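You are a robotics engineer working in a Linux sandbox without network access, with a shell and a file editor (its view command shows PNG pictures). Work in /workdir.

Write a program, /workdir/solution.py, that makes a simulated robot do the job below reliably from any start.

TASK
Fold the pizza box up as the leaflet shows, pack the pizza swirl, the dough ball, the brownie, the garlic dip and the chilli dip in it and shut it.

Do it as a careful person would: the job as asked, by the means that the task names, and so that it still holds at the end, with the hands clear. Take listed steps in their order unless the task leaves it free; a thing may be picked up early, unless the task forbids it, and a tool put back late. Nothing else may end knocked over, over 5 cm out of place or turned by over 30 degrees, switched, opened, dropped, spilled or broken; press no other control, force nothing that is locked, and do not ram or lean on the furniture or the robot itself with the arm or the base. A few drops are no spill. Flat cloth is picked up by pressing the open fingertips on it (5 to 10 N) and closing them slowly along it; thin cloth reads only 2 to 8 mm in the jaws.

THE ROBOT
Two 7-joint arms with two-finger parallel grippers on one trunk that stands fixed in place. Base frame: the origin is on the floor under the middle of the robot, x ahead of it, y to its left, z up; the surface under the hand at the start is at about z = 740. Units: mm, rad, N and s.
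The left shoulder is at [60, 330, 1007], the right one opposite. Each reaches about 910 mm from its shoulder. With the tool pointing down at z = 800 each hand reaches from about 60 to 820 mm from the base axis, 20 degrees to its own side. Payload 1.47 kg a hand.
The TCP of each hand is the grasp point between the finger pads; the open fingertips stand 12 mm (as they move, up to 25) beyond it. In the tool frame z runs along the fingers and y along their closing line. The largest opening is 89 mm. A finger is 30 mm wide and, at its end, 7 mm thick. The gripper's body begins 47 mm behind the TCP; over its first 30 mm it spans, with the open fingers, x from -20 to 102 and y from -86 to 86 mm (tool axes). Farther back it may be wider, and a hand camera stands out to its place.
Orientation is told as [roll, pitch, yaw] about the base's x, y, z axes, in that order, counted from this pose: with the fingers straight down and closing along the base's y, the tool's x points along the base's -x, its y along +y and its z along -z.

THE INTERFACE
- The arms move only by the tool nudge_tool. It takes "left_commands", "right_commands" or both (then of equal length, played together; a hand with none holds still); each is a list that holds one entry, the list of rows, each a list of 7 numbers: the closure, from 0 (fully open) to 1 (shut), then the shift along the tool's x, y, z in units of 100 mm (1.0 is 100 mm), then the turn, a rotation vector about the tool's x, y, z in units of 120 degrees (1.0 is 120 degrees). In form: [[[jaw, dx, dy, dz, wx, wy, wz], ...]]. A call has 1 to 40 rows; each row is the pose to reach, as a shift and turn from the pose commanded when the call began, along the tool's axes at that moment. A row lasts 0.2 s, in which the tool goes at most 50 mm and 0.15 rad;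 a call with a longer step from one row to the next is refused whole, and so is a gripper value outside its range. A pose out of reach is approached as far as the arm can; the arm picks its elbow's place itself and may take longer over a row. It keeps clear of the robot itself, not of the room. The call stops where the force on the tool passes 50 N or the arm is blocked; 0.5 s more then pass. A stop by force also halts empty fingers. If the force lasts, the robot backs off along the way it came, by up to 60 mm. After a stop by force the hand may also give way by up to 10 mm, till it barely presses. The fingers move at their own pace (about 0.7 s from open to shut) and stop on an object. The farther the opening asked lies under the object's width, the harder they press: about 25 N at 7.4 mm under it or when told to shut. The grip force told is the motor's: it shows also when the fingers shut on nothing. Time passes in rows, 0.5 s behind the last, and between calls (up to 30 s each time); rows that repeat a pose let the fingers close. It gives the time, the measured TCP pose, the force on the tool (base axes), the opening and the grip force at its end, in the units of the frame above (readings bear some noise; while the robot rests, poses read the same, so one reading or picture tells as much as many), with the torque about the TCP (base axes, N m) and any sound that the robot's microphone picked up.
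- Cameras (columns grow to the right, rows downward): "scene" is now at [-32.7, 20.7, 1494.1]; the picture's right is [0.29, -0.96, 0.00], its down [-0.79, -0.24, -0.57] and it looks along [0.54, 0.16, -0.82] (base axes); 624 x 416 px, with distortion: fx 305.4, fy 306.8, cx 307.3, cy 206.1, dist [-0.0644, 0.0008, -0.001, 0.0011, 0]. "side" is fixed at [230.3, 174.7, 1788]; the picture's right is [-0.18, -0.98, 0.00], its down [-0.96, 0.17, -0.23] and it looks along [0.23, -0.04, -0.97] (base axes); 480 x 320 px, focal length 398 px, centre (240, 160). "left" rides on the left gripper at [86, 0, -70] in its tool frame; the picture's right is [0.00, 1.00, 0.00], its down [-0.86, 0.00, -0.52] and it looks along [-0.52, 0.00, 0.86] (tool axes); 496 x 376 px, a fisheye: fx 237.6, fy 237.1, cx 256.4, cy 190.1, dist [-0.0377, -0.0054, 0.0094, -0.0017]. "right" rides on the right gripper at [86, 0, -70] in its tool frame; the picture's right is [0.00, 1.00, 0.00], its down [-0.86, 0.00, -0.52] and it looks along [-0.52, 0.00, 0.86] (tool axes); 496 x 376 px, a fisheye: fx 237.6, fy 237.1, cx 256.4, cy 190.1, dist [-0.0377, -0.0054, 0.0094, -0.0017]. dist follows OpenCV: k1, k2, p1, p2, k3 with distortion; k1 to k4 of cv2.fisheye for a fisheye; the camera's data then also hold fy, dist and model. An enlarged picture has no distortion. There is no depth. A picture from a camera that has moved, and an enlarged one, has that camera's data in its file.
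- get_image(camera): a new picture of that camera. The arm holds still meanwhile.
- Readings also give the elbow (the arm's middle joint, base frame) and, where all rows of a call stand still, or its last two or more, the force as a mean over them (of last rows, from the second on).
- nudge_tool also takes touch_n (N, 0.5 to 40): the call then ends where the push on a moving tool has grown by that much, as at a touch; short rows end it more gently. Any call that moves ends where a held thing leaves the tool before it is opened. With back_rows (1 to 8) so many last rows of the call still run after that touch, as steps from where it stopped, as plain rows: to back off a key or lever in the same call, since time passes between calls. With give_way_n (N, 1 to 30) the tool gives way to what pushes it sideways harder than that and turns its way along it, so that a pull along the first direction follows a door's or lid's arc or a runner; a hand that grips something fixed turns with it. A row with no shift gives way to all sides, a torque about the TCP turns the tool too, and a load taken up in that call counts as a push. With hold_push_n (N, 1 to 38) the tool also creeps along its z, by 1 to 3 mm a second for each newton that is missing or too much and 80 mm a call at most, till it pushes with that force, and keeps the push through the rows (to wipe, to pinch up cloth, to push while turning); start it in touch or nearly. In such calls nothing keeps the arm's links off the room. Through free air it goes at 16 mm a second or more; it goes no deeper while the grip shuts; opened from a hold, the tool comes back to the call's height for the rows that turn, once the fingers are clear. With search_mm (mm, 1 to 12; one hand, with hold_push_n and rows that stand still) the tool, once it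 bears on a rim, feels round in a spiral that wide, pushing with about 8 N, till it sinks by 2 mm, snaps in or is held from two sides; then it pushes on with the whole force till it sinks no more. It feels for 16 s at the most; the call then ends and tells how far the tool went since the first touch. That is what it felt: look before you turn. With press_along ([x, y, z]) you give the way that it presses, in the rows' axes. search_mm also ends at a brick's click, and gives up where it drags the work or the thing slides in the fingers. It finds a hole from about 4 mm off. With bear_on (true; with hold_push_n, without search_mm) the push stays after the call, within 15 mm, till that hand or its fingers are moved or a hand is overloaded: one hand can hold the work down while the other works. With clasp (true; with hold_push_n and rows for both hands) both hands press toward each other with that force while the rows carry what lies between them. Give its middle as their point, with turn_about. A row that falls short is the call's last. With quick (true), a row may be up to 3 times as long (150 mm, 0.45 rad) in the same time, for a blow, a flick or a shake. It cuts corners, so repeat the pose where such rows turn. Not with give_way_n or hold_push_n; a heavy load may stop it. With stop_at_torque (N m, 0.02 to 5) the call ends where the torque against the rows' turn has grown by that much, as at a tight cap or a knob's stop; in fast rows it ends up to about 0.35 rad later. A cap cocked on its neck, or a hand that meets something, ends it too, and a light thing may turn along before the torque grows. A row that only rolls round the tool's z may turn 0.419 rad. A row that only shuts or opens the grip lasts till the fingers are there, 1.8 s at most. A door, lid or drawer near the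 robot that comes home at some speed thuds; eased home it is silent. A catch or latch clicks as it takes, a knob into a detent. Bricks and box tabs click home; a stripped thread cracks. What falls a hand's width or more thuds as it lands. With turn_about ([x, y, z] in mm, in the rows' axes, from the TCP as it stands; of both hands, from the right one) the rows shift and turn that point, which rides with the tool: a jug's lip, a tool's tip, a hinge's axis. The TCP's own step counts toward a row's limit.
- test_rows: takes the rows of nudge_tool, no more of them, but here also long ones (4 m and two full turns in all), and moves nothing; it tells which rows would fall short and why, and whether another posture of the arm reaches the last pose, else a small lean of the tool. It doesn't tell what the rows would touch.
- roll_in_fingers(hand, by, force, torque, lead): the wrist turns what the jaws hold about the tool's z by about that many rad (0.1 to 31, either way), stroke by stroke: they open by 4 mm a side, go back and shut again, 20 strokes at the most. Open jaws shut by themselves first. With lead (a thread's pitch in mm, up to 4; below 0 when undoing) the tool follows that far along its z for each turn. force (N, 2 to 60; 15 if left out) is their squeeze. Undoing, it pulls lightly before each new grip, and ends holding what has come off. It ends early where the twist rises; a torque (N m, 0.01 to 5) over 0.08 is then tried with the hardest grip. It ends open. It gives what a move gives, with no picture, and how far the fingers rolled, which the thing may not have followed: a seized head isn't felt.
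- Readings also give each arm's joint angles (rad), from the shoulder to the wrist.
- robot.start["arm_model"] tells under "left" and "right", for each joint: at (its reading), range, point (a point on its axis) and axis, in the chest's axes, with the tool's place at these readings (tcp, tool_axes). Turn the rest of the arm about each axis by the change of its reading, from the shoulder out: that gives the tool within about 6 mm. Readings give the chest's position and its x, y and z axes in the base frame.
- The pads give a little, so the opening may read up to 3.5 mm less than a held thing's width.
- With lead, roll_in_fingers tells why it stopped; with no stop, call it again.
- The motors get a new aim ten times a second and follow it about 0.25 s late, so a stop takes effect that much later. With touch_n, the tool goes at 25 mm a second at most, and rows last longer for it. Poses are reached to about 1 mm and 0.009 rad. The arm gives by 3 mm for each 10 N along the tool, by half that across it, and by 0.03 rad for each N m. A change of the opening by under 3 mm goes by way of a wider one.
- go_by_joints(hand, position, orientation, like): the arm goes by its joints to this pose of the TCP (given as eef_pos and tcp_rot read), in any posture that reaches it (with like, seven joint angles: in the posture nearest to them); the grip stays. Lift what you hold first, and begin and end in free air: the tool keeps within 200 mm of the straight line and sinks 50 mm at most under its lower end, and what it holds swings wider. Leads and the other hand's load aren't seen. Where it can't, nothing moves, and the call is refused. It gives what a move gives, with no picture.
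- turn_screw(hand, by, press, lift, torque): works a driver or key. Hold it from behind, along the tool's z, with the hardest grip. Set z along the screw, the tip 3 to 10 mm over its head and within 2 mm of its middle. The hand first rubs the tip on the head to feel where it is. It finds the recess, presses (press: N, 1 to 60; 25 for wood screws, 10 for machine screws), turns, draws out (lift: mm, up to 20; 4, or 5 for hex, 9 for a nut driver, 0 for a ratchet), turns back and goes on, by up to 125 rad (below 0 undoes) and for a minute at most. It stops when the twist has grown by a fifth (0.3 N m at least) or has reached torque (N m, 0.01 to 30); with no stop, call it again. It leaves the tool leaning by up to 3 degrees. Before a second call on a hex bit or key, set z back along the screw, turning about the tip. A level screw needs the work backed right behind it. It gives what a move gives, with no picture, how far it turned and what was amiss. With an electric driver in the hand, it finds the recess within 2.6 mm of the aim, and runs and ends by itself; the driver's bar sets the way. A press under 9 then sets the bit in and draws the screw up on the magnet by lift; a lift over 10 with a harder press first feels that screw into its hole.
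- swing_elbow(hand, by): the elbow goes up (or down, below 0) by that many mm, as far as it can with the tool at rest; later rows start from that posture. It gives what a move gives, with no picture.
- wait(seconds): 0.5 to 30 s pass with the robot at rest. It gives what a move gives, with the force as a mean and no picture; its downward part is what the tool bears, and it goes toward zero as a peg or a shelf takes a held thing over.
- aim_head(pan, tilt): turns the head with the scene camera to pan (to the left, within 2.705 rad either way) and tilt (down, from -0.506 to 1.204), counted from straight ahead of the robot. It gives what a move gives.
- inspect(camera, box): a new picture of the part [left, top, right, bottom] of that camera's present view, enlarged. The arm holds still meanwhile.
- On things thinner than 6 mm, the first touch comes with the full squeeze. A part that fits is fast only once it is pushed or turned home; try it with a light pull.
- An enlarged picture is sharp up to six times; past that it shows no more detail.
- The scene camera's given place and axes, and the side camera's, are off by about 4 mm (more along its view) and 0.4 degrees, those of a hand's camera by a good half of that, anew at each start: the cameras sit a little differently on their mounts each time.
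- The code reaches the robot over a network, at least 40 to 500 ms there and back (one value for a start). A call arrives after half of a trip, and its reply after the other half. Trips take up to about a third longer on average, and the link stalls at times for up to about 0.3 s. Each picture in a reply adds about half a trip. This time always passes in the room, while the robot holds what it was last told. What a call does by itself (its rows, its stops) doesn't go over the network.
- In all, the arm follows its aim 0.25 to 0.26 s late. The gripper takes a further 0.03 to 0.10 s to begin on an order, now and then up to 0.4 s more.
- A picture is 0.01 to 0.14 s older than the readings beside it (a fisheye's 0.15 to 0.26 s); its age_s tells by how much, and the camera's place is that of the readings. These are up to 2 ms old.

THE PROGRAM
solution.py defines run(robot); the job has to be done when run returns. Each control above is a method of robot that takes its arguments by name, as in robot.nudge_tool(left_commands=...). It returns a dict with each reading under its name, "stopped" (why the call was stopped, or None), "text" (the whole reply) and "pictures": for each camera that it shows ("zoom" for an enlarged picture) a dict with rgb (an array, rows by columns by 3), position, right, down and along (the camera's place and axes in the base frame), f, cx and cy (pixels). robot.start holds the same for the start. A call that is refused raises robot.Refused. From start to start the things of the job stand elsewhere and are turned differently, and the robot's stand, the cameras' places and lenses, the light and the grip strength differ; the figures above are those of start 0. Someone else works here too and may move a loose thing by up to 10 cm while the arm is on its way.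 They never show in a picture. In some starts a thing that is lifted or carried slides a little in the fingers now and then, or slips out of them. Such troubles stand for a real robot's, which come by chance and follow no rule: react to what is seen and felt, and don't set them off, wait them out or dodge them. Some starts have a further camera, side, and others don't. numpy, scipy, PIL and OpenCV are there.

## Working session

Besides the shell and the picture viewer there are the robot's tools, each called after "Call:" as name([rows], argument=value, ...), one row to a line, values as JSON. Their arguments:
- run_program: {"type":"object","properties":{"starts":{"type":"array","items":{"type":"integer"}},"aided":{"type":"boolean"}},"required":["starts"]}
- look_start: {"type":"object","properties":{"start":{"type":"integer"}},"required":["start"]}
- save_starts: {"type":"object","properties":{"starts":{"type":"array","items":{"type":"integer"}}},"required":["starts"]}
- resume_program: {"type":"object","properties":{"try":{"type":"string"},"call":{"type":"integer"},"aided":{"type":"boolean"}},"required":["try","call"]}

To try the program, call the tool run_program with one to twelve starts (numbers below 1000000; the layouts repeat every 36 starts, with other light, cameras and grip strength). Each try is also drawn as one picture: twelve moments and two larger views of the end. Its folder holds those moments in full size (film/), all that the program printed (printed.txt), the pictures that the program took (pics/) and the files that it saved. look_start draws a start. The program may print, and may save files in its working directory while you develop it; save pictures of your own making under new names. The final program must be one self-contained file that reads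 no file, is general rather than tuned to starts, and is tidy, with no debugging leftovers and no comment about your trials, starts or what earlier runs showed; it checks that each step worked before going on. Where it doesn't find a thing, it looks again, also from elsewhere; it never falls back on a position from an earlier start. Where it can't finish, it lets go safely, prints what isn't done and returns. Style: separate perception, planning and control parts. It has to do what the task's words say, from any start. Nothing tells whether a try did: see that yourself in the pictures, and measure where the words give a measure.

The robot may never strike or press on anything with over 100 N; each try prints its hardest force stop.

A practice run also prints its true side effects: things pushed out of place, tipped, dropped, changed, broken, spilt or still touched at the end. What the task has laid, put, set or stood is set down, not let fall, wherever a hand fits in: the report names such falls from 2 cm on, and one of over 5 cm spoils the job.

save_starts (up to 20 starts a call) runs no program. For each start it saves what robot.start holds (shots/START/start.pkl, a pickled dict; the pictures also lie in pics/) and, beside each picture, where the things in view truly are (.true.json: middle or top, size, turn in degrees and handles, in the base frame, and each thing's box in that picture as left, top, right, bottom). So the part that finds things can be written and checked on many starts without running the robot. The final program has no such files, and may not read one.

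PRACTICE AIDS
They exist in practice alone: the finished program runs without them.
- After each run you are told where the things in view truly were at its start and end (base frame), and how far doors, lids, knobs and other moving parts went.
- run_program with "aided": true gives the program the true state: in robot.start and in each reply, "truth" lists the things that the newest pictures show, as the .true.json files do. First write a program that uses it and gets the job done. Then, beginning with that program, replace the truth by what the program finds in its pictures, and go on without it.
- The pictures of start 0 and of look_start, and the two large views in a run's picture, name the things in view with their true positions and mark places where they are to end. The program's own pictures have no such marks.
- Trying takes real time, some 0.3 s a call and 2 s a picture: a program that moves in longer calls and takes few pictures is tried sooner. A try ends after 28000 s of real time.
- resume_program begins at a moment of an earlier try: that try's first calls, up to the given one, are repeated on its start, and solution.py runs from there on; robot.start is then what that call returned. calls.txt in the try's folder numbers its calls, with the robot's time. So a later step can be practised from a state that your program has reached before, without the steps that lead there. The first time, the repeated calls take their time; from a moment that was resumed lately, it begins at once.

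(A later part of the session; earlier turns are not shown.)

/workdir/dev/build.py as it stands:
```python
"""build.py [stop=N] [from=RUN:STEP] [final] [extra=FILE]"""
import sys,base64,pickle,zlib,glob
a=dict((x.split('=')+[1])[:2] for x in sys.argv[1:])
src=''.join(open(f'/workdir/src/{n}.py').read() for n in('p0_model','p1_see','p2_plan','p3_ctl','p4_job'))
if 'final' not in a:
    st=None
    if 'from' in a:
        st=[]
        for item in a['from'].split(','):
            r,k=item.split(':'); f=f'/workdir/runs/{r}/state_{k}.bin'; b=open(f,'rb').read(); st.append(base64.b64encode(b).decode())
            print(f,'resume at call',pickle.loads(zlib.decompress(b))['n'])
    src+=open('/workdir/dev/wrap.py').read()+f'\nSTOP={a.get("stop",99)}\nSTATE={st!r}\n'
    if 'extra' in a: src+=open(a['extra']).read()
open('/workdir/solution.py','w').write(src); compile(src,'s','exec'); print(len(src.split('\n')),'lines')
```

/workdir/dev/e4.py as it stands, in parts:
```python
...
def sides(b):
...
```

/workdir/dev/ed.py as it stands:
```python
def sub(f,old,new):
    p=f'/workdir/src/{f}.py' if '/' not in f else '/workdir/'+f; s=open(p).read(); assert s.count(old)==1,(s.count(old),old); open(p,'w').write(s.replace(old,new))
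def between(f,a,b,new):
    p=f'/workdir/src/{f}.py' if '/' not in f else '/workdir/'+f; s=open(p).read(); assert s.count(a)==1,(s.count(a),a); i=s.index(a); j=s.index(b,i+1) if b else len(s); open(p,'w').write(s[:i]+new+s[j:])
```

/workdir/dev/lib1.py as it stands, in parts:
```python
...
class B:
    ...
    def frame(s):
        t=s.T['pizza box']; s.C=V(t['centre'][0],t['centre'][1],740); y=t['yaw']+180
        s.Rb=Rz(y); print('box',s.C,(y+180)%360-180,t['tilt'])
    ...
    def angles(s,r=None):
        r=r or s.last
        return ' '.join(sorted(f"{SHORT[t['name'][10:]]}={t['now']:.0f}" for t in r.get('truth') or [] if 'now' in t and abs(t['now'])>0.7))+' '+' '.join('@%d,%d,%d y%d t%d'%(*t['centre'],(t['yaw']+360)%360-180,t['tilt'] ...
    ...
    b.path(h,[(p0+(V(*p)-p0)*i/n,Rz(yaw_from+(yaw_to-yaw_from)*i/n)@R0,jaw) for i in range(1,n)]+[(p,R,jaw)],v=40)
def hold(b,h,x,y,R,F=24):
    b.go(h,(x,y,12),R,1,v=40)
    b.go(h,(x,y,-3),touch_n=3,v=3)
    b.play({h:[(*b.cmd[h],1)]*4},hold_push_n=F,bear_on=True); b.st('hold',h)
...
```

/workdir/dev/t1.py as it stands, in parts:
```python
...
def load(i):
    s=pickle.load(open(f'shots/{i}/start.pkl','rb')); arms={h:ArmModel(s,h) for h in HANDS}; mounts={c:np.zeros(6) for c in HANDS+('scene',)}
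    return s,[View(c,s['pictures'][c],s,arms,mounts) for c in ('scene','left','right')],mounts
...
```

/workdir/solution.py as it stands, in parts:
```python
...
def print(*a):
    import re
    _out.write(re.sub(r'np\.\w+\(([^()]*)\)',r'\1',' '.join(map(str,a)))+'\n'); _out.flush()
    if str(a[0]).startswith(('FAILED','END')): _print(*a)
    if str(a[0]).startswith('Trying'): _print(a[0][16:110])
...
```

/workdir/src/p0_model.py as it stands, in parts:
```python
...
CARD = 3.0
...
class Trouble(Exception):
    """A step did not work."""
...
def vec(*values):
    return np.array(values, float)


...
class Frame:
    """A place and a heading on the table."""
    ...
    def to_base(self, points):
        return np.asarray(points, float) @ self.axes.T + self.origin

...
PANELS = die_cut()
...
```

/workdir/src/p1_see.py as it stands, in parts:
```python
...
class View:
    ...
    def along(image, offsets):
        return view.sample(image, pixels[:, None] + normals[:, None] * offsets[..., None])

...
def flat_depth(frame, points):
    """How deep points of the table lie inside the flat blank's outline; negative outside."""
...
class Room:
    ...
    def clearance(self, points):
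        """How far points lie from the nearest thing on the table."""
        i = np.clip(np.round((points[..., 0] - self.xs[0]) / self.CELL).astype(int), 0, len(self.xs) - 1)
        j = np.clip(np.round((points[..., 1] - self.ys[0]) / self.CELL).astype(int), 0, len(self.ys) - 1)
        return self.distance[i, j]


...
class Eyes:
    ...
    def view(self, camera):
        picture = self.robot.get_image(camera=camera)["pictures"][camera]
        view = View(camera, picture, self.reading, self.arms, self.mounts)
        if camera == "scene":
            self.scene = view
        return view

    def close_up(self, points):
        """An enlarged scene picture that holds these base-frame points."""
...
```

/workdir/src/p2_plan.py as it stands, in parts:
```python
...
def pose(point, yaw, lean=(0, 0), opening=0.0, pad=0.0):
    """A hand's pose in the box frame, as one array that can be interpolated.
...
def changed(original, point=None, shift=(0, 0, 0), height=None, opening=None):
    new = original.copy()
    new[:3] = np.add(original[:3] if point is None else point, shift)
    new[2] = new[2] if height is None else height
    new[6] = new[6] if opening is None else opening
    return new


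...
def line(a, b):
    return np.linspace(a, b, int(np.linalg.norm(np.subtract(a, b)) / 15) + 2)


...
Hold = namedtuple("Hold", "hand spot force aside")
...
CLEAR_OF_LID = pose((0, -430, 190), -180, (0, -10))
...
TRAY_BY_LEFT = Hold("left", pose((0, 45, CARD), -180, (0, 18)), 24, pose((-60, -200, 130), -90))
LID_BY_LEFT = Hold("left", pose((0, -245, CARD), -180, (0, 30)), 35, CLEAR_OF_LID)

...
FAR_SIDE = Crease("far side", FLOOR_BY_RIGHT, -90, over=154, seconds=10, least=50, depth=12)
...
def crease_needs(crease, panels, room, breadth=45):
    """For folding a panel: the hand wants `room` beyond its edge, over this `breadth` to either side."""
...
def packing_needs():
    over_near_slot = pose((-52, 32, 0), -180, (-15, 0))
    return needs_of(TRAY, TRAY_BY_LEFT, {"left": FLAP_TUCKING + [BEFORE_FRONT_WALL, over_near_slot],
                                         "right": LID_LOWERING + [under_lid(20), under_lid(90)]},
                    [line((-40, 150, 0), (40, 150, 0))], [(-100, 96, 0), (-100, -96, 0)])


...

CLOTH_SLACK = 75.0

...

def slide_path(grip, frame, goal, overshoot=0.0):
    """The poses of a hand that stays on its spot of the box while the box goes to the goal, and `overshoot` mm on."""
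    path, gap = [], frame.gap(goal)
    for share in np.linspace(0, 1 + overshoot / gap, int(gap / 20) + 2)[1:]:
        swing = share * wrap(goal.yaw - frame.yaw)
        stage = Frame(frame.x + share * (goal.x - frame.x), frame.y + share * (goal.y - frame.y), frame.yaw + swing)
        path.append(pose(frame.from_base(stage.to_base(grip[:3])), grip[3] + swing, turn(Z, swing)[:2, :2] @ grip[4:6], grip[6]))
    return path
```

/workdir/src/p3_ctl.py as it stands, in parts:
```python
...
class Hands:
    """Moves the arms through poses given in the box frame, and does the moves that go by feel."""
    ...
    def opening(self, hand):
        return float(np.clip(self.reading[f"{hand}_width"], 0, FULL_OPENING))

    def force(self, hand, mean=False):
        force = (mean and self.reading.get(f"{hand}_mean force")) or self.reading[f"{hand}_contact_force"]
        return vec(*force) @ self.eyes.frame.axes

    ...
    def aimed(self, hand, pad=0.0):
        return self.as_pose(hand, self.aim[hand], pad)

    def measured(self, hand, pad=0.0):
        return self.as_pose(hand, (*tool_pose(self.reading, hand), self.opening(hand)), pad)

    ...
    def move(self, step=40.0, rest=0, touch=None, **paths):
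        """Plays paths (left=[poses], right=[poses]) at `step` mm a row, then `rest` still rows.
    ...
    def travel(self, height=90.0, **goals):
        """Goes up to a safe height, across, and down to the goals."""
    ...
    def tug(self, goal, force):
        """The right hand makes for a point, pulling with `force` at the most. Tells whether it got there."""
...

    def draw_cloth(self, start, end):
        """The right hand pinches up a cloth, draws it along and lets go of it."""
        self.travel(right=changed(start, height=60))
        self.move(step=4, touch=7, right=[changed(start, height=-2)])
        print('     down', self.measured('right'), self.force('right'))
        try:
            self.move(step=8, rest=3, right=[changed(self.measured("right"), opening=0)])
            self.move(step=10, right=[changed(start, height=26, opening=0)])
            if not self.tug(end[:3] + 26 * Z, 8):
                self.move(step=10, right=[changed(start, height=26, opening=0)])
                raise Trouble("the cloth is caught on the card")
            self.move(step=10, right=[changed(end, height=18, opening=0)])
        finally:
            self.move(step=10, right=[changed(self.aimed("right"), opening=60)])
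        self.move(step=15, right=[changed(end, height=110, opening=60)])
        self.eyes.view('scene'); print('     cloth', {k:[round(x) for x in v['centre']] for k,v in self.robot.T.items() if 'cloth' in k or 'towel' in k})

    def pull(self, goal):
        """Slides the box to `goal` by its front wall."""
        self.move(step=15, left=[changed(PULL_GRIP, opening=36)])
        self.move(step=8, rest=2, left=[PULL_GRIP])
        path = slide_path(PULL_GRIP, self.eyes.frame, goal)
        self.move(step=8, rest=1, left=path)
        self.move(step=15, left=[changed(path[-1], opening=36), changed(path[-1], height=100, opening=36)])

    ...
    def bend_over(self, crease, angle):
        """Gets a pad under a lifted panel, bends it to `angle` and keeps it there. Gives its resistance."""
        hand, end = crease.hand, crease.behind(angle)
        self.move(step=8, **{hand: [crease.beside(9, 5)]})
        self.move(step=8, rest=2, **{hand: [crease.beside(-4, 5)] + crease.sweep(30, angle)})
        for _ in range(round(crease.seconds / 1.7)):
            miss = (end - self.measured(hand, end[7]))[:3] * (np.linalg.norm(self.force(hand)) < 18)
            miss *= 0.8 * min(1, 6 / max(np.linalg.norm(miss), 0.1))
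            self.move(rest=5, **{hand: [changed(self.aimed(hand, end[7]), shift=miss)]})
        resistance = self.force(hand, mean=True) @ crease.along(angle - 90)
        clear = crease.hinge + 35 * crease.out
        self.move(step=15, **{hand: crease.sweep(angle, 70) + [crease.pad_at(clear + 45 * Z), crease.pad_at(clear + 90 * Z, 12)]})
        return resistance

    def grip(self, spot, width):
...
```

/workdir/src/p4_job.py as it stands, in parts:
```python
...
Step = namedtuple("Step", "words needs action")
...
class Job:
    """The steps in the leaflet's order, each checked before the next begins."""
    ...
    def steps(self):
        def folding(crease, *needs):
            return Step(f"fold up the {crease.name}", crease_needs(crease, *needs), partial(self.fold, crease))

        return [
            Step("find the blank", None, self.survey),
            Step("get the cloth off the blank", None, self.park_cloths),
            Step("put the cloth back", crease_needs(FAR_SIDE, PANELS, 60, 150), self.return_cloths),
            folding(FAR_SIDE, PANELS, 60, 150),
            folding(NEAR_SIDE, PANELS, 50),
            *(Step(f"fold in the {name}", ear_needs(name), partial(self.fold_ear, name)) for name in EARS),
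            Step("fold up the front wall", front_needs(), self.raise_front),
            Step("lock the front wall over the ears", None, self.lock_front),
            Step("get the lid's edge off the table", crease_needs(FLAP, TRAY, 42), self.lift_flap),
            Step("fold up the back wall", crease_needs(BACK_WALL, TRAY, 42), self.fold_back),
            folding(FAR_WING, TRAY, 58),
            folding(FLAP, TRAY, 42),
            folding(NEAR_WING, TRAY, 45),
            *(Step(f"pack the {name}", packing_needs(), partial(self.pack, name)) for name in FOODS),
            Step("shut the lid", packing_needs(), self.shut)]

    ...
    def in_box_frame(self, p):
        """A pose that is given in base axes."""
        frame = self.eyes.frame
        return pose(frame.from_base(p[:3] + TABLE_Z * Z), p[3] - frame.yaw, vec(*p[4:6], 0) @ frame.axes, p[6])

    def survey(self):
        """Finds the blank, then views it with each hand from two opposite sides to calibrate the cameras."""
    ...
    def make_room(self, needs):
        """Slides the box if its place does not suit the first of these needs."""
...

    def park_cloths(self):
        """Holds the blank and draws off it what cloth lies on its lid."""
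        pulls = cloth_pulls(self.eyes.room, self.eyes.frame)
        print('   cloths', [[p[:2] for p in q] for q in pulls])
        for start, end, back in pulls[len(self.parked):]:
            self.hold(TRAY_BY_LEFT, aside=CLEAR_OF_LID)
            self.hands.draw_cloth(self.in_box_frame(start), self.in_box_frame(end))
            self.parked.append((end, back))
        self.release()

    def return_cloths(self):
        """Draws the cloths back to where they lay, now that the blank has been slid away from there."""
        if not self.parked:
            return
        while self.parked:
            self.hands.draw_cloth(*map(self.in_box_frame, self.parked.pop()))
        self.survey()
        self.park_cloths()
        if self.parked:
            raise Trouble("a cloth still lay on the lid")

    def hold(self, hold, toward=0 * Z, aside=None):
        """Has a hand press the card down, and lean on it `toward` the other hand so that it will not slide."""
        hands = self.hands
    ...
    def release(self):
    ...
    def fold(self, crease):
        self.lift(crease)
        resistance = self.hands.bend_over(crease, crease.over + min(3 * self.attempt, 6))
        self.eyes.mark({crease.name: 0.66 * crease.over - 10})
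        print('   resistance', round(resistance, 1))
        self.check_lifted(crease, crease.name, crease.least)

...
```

View /workdir/v.png

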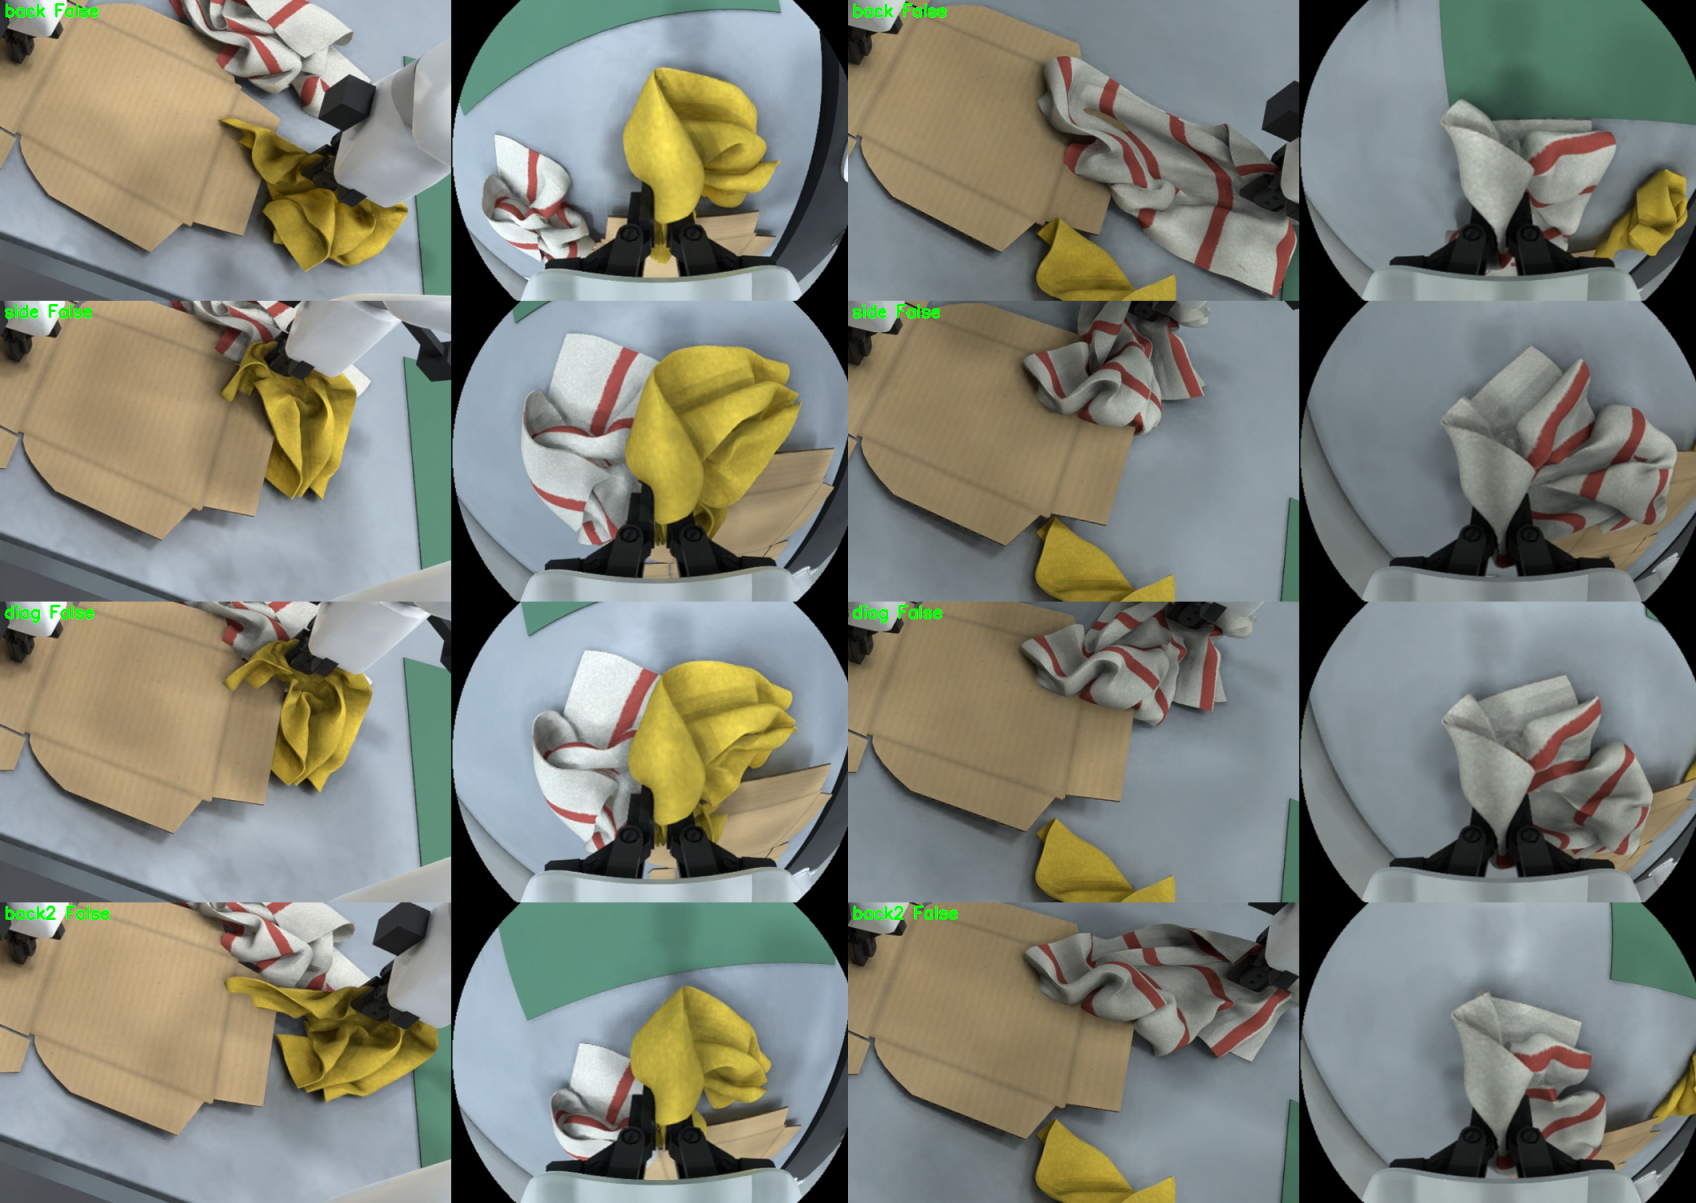

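```bash
cd /workdir; python -c "
import cv2,numpy as np
a=cv2.imread('runs/075_start93/tiles.png')[:,:564]; b=cv2.imread('runs/075_start27/tiles.png')[:,:564]
t=[a[i*376:(i+1)*376] for i in range(4)]+[b,b*0]
im=np.vstack([np.hstack(t[:3]),np.hstack(t[3:])]); cv2.imwrite('v.png',np.clip(cv2.resize(im,None,fx=.7,fy=.7,interpolation=cv2.INTER_AREA)*1.7,0,255).astype('uint8'))"; grep tug runs/075_start27/out.txt
```

```text
       tug [ -28. -398.   26.] [0. 0. 0.] 5
       tug [ -30. -429.   26.] [ 0.  0. -1.] 5
       tug [ -30. -459.   27.] [-0. -1. -1.] 5
       tug [ -30. -487.   27.] [ 0.  1. -0.] 5
       tug [ -30. -503.   26.] [ 1.  2. -0.] 5
       tug [ -29. -509.   27.] [ 0.  3. -1.] 5
```

View /workdir/v.png

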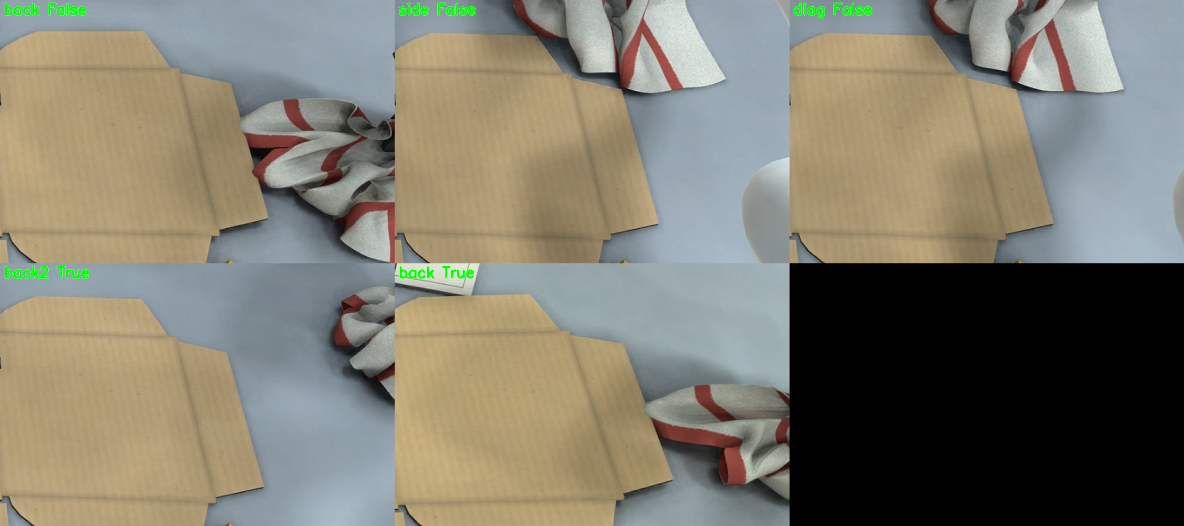

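```bash
cd /workdir; for r in 069_start21 070_start21; do grep -n "cloth" runs/$r/solution.py | grep Step; done; for r in 069_start21 069_start27 069_start26 069_start19 074_start98 072_start19; do echo "## $r"; grep -E "cloth|Trying|FAILED|END|place|survey" runs/$r/out.txt | cut -c1-210; grep "^== " runs/$r/out.txt | tail -1; done; python - <<'E'
import pickle
for r in ['074_start98','072_start19']:
    L=pickle.load(open(f'/workdir/runs/{r}/looks.pkl','rb'))
    for l in L[:1]+L[-1:]:
        T=l['truth']; print(r,l['n'],[round(x) for x in l['frame']],{k[:6]:[round(x) for x in v['centre']] for k,v in T.items() if 'cloth' in k or 'towel' in k})
E
```

```text
1399:            Step("get the cloth off the blank", None, self.park_cloths),
1400:            Step("put the cloth back", crease_needs(FAR_SIDE, PANELS, 60, 150), self.return_cloths),
1404:            Step("get the cloth off the blank", None, self.park_cloths),
1405:            Step("put the cloth back", crease_needs(FAR_SIDE, PANELS, 60, 150), self.return_cloths),
## 069_start21
   survey True [411.3 178.9  22.6] (702.0, 236.0, [172]) {}
== 1 get the cloth off the blank (call 16, t=20, real 48)
   cloths [[array([ 566.3, -188.7,    0. , -247.4,    0. ,    0. ,   80. ,    0. ]), array([ 613.6, -302.5,    0. , -247.4,    0. ,    0. ,   80. ,    0. ])]]
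== 2 put the cloth back (call 39, t=80, real 313)
   place -30 [405. 225.   4.] 4
Trying again to put the cloth back: the box has moved
   place -56 [405. 225.   4.] 4
   survey True [405.2 226.4   4.2] (700.0, 240.0, [141]) {'red-striped towel': [492, -233, 756], 'yellow cloth': [365, -254, 760]}
   cloths [[array([ 480.6, -168.1,    0. , -265.8,    0. ,    0. ,   80. ,    0. ]), array([ 490.5, -301.7,    0. , -265.8,    0. ,    0. ,   80. ,    0. ])]]
Trying again to put the cloth back: a cloth still lay on the lid
   place -89 [360. 220. -12.] 5
   survey True [360.9 220.4 -11. ] (702.0, 240.0, [3, 8]) {'red-striped towel': [475, -188, 755], 'yellow cloth': [362, -274, 759]}
   cloths [[array([ 430.6, -144.6,    0. , -281. ,    0. ,    0. ,   80. ,    0. ]), array([ 408.1, -260.4,    0. , -281. ,    0. ,    0. ,   80. ,    0. ])]]
Trying again to put the cloth back: a cloth still lay on the lid
   place -12 [355. 220. -12.] 1
   survey True [354.9 220.5 -11.9] (702.0, 240.0, []) {'red-striped towel': [456, -177, 756], 'yellow cloth': [342, -306, 758]}
   cloths []
END t=492 
== 2 put the cloth back (call 39, t=80, real 313)
## 069_start27
   survey True [467.8 180.8  25.1] (702.0, 288.0, [131]) {}
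== 1 get the cloth off the blank (call 16, t=16, real 42)
   cloths [[array([ 610.1, -193.2,    0. , -244.9,    0. ,    0. ,   80. ,    0. ]), array([ 663.7, -307.3,    0. , -244.9,    0. ,    0. ,   80. ,    0. ])]]
== 2 put the cloth back (call 40, t=66, real 255)
   place -40 [405. 235.   4.] 9
Trying again to put the cloth back: the box has moved
   place -60 [405. 235.   4.] 9
   survey True [404.  235.9   4.2] (700.0, 288.0, []) {'red-striped towel': [597, -183, 757], 'yellow cloth': [418, -254, 760]}
   cloths []
END t=158 k3=1
== 2 put the cloth back (call 40, t=66, real 255)
## 069_start26
   survey True [418.  114.3  11. ] (602.0, 188.0, [5, 26]) {}
== 1 get the cloth off the blank (call 17, t=17, real 50)
   cloths [[array([ 527.5, -270.8,    0. , -259. ,    0. ,    0. ,   80. ,    0. ]), array([ 548.8, -380.7,    0. , -259. ,    0. ,    0. ,   80. ,    0. ])]]
== 2 put the cloth back (call 42, t=69, real 238)
   place -12 [410. 160.   4.] 26
Trying again to put the cloth back: the box has moved
   place -48 [410. 160.   4.] 26
   survey True [411.1 157.7   5.4] (602.0, 188.0, []) {'red-striped towel': [503, -269, 755], 'yellow cloth': [318, -354, 760]}
   cloths []
END t=147 f2=1
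== 2 put the cloth back (call 42, t=69, real 238)
## 069_start19
   survey True [617.6 191.2  -0.6] (650.0, 292.0, [18]) {}
== 1 get the cloth off the blank (call 16, t=16, real 55)
   cloths [[array([ 631.4, -208. ,    0. , -270.6,    0. ,    0. ,   80. ,    0. ]), array([ 630.3, -310.2,    0. , -270.6,    0. ,    0. ,   80. ,    0. ])]]
== 2 put the cloth back (call 40, t=70, real 255)
   place -82 [420. 205.  -8.] 12
   survey True [422.  204.6  -7. ] (650.0, 248.0, []) {'red-striped towel': [612, -223, 756], 'yellow cloth': [418, -304, 760]}
   cloths []
END t=152 f2=1
== 2 put the cloth back (call 40, t=70, real 255)
## 074_start98
   survey True [418.7 114.2  10.9] (602.0, 188.0, [5, 4, 47]) {}
== 1 get the cloth off the blank (call 17, t=20, real 81)
   cloths [[array([ 515.5, -273.5]), array([ 537.8, -389.4]), array([ 523.3, -314. ])]]
     cloth {'red-striped towel': [508, -396, 757], 'yellow cloth': [318, -354, 760]}
== 2 put the cloth back (call 45, t=85, real 279)
   place -34 [410. 160.   4.] 20
     cloth {'red-striped towel': [507, -340, 755], 'yellow cloth': [318, -354, 760]}
   survey True [410.2 160.8   4.3] (600.0, 188.0, []) {'red-striped towel': [507, -340, 755], 'yellow cloth': [318, -354, 760]}
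   cloths []
END t=914 Fs=90 Ns=90 Ffe=90 Nfe=90 Fbe=90 Nbe=90 f1=90 f2=92 f3=87 k1=88 k2=94 k3=86 Fw=95 Nw=96
== 21 shut the lid (call 493, t=865, real 1762)
## 072_start19
   survey True [617.5 191.3  -0.6] (650.0, 292.0, [18]) {}
== 1 get the cloth off the blank (call 16, t=16, real 59)
   cloths [[array([ 631.4, -207.9]), array([ 630.3, -315. ]), array([ 631. , -245.4])]]
     cloth {'red-striped towel': [592, -321, 756], 'yellow cloth': [418, -304, 760]}
== 2 put the cloth back (call 44, t=94, real 344)
   place -82 [420. 205.  -8.] 12
Trying again to put the cloth back: stopped in row 35 (right hand): the force on the tool passed its limit at 50 N (the readings are from after the stop); the commanded pose is now the measured one
     cloth {'red-striped towel': [606, -260, 755], 'yellow cloth': [418, -304, 760]}
   survey True [468.4 207.8  -4.7] (650.0, 292.0, []) {'red-striped towel': [606, -260, 755], 'yellow cloth': [418, -304, 760]}
   cloths []
Trying again to fold up the front wall: the inner wall's edge is not on the pad
   place -12 [420. 210.  -8.] 11
Trying again to pack the garlic dip: the garlic dip is not between the fingers
END t=961 Fs=90 Ns=90 Ffe=90 Nfe=90 Fbe=90 Nbe=90 f1=90 f2=90 f3=89 k1=88 k2=94 k3=86 Fw=94 Nw=95
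== 21 shut the lid (call 532, t=913, real 1813)
074_start98 23 [419, 114, 11] {'red-st': [489, -320, 759], 'yellow': [318, -354, 760]}
074_start98 513 [408, 158, 5] {'red-st': [507, -340, 755], 'yellow': [318, -354, 760]}
072_start19 21 [617, 191, -1] {'red-st': [590, -270, 759], 'yellow': [418, -304, 760]}
072_start19 552 [421, 212, -8] {'red-st': [606, -260, 755], 'yellow': [418, -304, 760]}
```

```bash
cd /workdir; cat dev/ed.py; python - <<'E'
exec(open('/workdir/dev/ed.py').read())
import re
for f in('p3_ctl','p4_job'):
    p=f'/workdir/src/{f}.py'; s=open(p).read()
    s=''.join(l for l in s.splitlines(True) if "print('  " not in l); open(p,'w').write(s)
sub('p3_ctl',' and keeps it there. Gives its resistance."""',' and keeps it there."""')
sub('p3_ctl','        resistance = self.force(hand, mean=True) @ crease.along(angle - 90)\n','')
sub('p3_ctl','        return resistance\n','')
sub('p4_job','resistance = self.hands.bend_over','self.hands.bend_over')
between('p3_ctl','    def draw_cloth(','    def pull(','''    def draw_cloth(self, start, end):
        """The right hand pinches up a cloth, draws it along and lets go. Where it catches, it is worked to the sides."""
        self.travel(right=changed(start, height=60))
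        self.move(step=4, touch=7, right=[changed(start, height=-2)])
        pinched = changed(start, height=26, opening=0)
        try:
            self.move(step=8, rest=3, right=[changed(self.measured("right"), opening=0)])
            self.move(step=10, right=[pinched])
            for side in (0, 1, -1):
                if side:
                    self.move(step=10, right=[changed(pinched, shift=(40 * side, 30, 18))])
                    self.tug(pinched[:3] + (190 * side, 30, 18), 4)
                if self.tug(end[:3] + 26 * Z, 12):
                    break
            else:
                self.move(step=10, right=[pinched])
                raise Trouble("the cloth is caught on the card")
            self.move(step=10, right=[changed(end, height=18, opening=0)])
        finally:
            self.move(step=10, right=[changed(self.aimed("right"), opening=60)])
        self.move(step=15, right=[changed(end, height=110, opening=60)])

''')
E
grep -n "def pull(" src/p3_ctl.py; sed -n '/def draw_cloth/,/def lift_edge/p' src/p3_ctl.py | tail -14
```

```text
def sub(f,old,new):
    p=f'/workdir/src/{f}.py' if '/' not in f else '/workdir/'+f; s=open(p).read(); assert s.count(old)==1,(s.count(old),old); open(p,'w').write(s.replace(old,new))
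def between(f,a,b,new):
    p=f'/workdir/src/{f}.py' if '/' not in f else '/workdir/'+f; s=open(p).read(); assert s.count(a)==1,(s.count(a),a); i=s.index(a); j=s.index(b,i+1) if b else len(s); open(p,'w').write(s[:i]+new+s[j:])
264:    def pull(self, goal):
            self.move(step=10, right=[changed(end, height=18, opening=0)])
        finally:
            self.move(step=10, right=[changed(self.aimed("right"), opening=60)])
        self.move(step=15, right=[changed(end, height=110, opening=60)])

    def pull(self, goal):
        """Slides the box to `goal` by its front wall."""
        self.move(step=15, left=[changed(PULL_GRIP, opening=36)])
        self.move(step=8, rest=2, left=[PULL_GRIP])
        path = slide_path(PULL_GRIP, self.eyes.frame, goal)
        self.move(step=8, rest=1, left=path)
        self.move(step=15, left=[changed(path[-1], opening=36), changed(path[-1], height=100, opening=36)])

    def lift_edge(self, crease, angles, force, overhangs):
```

```bash
cd /workdir; python - <<'E'
exec(open('/workdir/dev/ed.py').read())
sub('p3_ctl','self.tug(pinched[:3] + (190 * side, 30, 18), 4)','self.tug(pinched[:3] + (150 * side, -30, 18), 5)')
sub('p2_plan','LID_BY_LEFT = Hold(','BLANK_BY_LEFT = Hold("left", pose((0, -115, CARD), -180, (0, 18)), 34, CLEAR_OF_LID)\nLID_BY_LEFT = Hold(')
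between('p2_plan','CLOTH_SLACK = ','def slide_path','''CLOTH_SLACK = 100.0


def cloth_pulls(room, frame):
    """For each cloth on the lid, in base axes: where to pinch it beside the card, and where to draw that to and back to.

    The pinch runs ahead of the rest of the cloth, so it is drawn back to somewhat short of where it was.
    """
    spots = np.mgrid[-190:191:4, -420:-340:3, 0:1].reshape(3, -1).T
    swept = spots[:, None] + line((-45, 0, 0), (45, 0, 0))
    cost = 1000 * (flat_depth(Frame(), swept + 20 * Y).max(1) > 0) - 50 * (room.clearance(frame.to_base(swept)) < 0).mean(1)
    pulls = []
    for overlap in sorted(room.on_blank, key=len, reverse=True):
        spot = spots[np.argmin(cost + np.linalg.norm(spots - overlap.mean(0), axis=1))]
        pull = [pose(frame.to_base(spot - way * Y) * (1, 1, 0), frame.yaw - 270, opening=80)
                for way in (0, overlap[:, 1].max() - spot[1] + CLOTH_SLACK, 40)]
        if len(overlap) > 5 and overlap[:, 1].max() < -260 and all(np.linalg.norm(pull[0] - p[0]) > 100 for p in pulls):
            pulls.append(pull)
    return pulls


''')
sub('p4_job','''            Step("put the cloth back", crease_needs(FAR_SIDE, PANELS, 60, 150), self.return_cloths),
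''','')
sub('p4_job','''            Step("shut the lid", packing_needs(), self.shut)]''','''            Step("shut the lid", packing_needs(), self.shut),
            Step("put the cloth back", None, self.return_cloths)]''')
between('p4_job','    def park_cloths','    def hold(','''    def park_cloths(self):
        """Holds the blank and draws off it what cloth lies on its lid."""
        eyes = self.eyes
        if self.attempt:
            self.survey()
        for _ in range(3):
            pulls = cloth_pulls(eyes.room, eyes.frame)
            if not pulls:
                return
            start, end, back = pulls[0]
            self.hold(BLANK_BY_LEFT)
            self.hands.draw_cloth(self.in_box_frame(start), self.in_box_frame(end))
            self.parked.append((end, back))
            self.release()
            self.survey()
        raise Trouble("a cloth still lies on the lid")

    def return_cloths(self):
        while self.parked:
            self.hands.draw_cloth(*map(self.in_box_frame, self.parked[-1]))
            self.parked.pop()

''')
E
cat > dev/x_cloth.py <<'E'

_tug=Hands.tug
def tug(self,goal,force):
    ok=_tug(self,goal,force); print('   tug',goal,force,ok,self.measured('right')[:3],self.force('right'),self.opening('right')); return ok
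Hands.tug=tug
_park=Job.park_cloths
def park_cloths(self):
    H,E=self.hands,self.eyes; tiles=[]
    def pic(tag):
        E.view('scene')
        v=E.close_up(E.frame.to_base([(-90,-270,0),(150,-270,0),(150,-450,0),(-90,-450,0)]))
        t=cv2.resize(v.data['rgb'],(450,300))[...,::-1].copy(); cv2.putText(t,tag,(5,20),0,.7,(0,255,0),2); tiles.append(t)
        cv2.imwrite('tiles.png',np.hstack(tiles))
        print('  PIC',tag,{k:[round(x) for x in v['centre']] for k,v in self.robot.T.items() if 'cloth' in k or 'towel' in k or k=='pizza box'},self.robot.angles())
    o=max(E.room.on_blank,key=len)
    if o[:,1].max()<-330:
        _park(self); pic('parked')
        self.make_room([s.needs for s in self.steps() if s.needs]); pic('slid')
        self.return_cloths(); pic('back'); return
    tip=o[o[:,1]>o[:,1].max()-25].mean(0); print('tip',tip)
    start=pose((min(tip[0],45),min(tip[1]-18,-325),0),-270,opening=70)
    self.hold(LID_BY_LEFT)
    H.travel(right=changed(start, height=60))
    H.move(step=4, touch=5, right=[changed(start, height=0)])
    H.move(step=8, rest=3, right=[changed(H.measured("right"), opening=0)])
    H.move(step=10, right=[changed(start, height=20, opening=0)])
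    for goal,f in (((tip[0],-345,230),14),((tip[0],-345,230),24),((tip[0]+120,-335,200),22),((tip[0]-120,-335,200),22),((tip[0],-480,170),26)):
        ok=H.tug(vec(*goal),f); pic('%s %s %s'%(np.round(goal),f,ok))
        if ok: break
    H.move(step=10, right=[changed(start,(30,-440,30),opening=0)] if ok else [changed(start,height=26,opening=0)])
    H.move(step=10, right=[changed(H.aimed("right"), opening=60)])
    H.move(right=[changed(H.aimed("right"), height=110)])
    self.release()
Job.park_cloths=park_cloths
ATTEMPTS=1
E
python dev/build.py stop=2 extra=dev/x_cloth.py
```

```text
1975 lines
```

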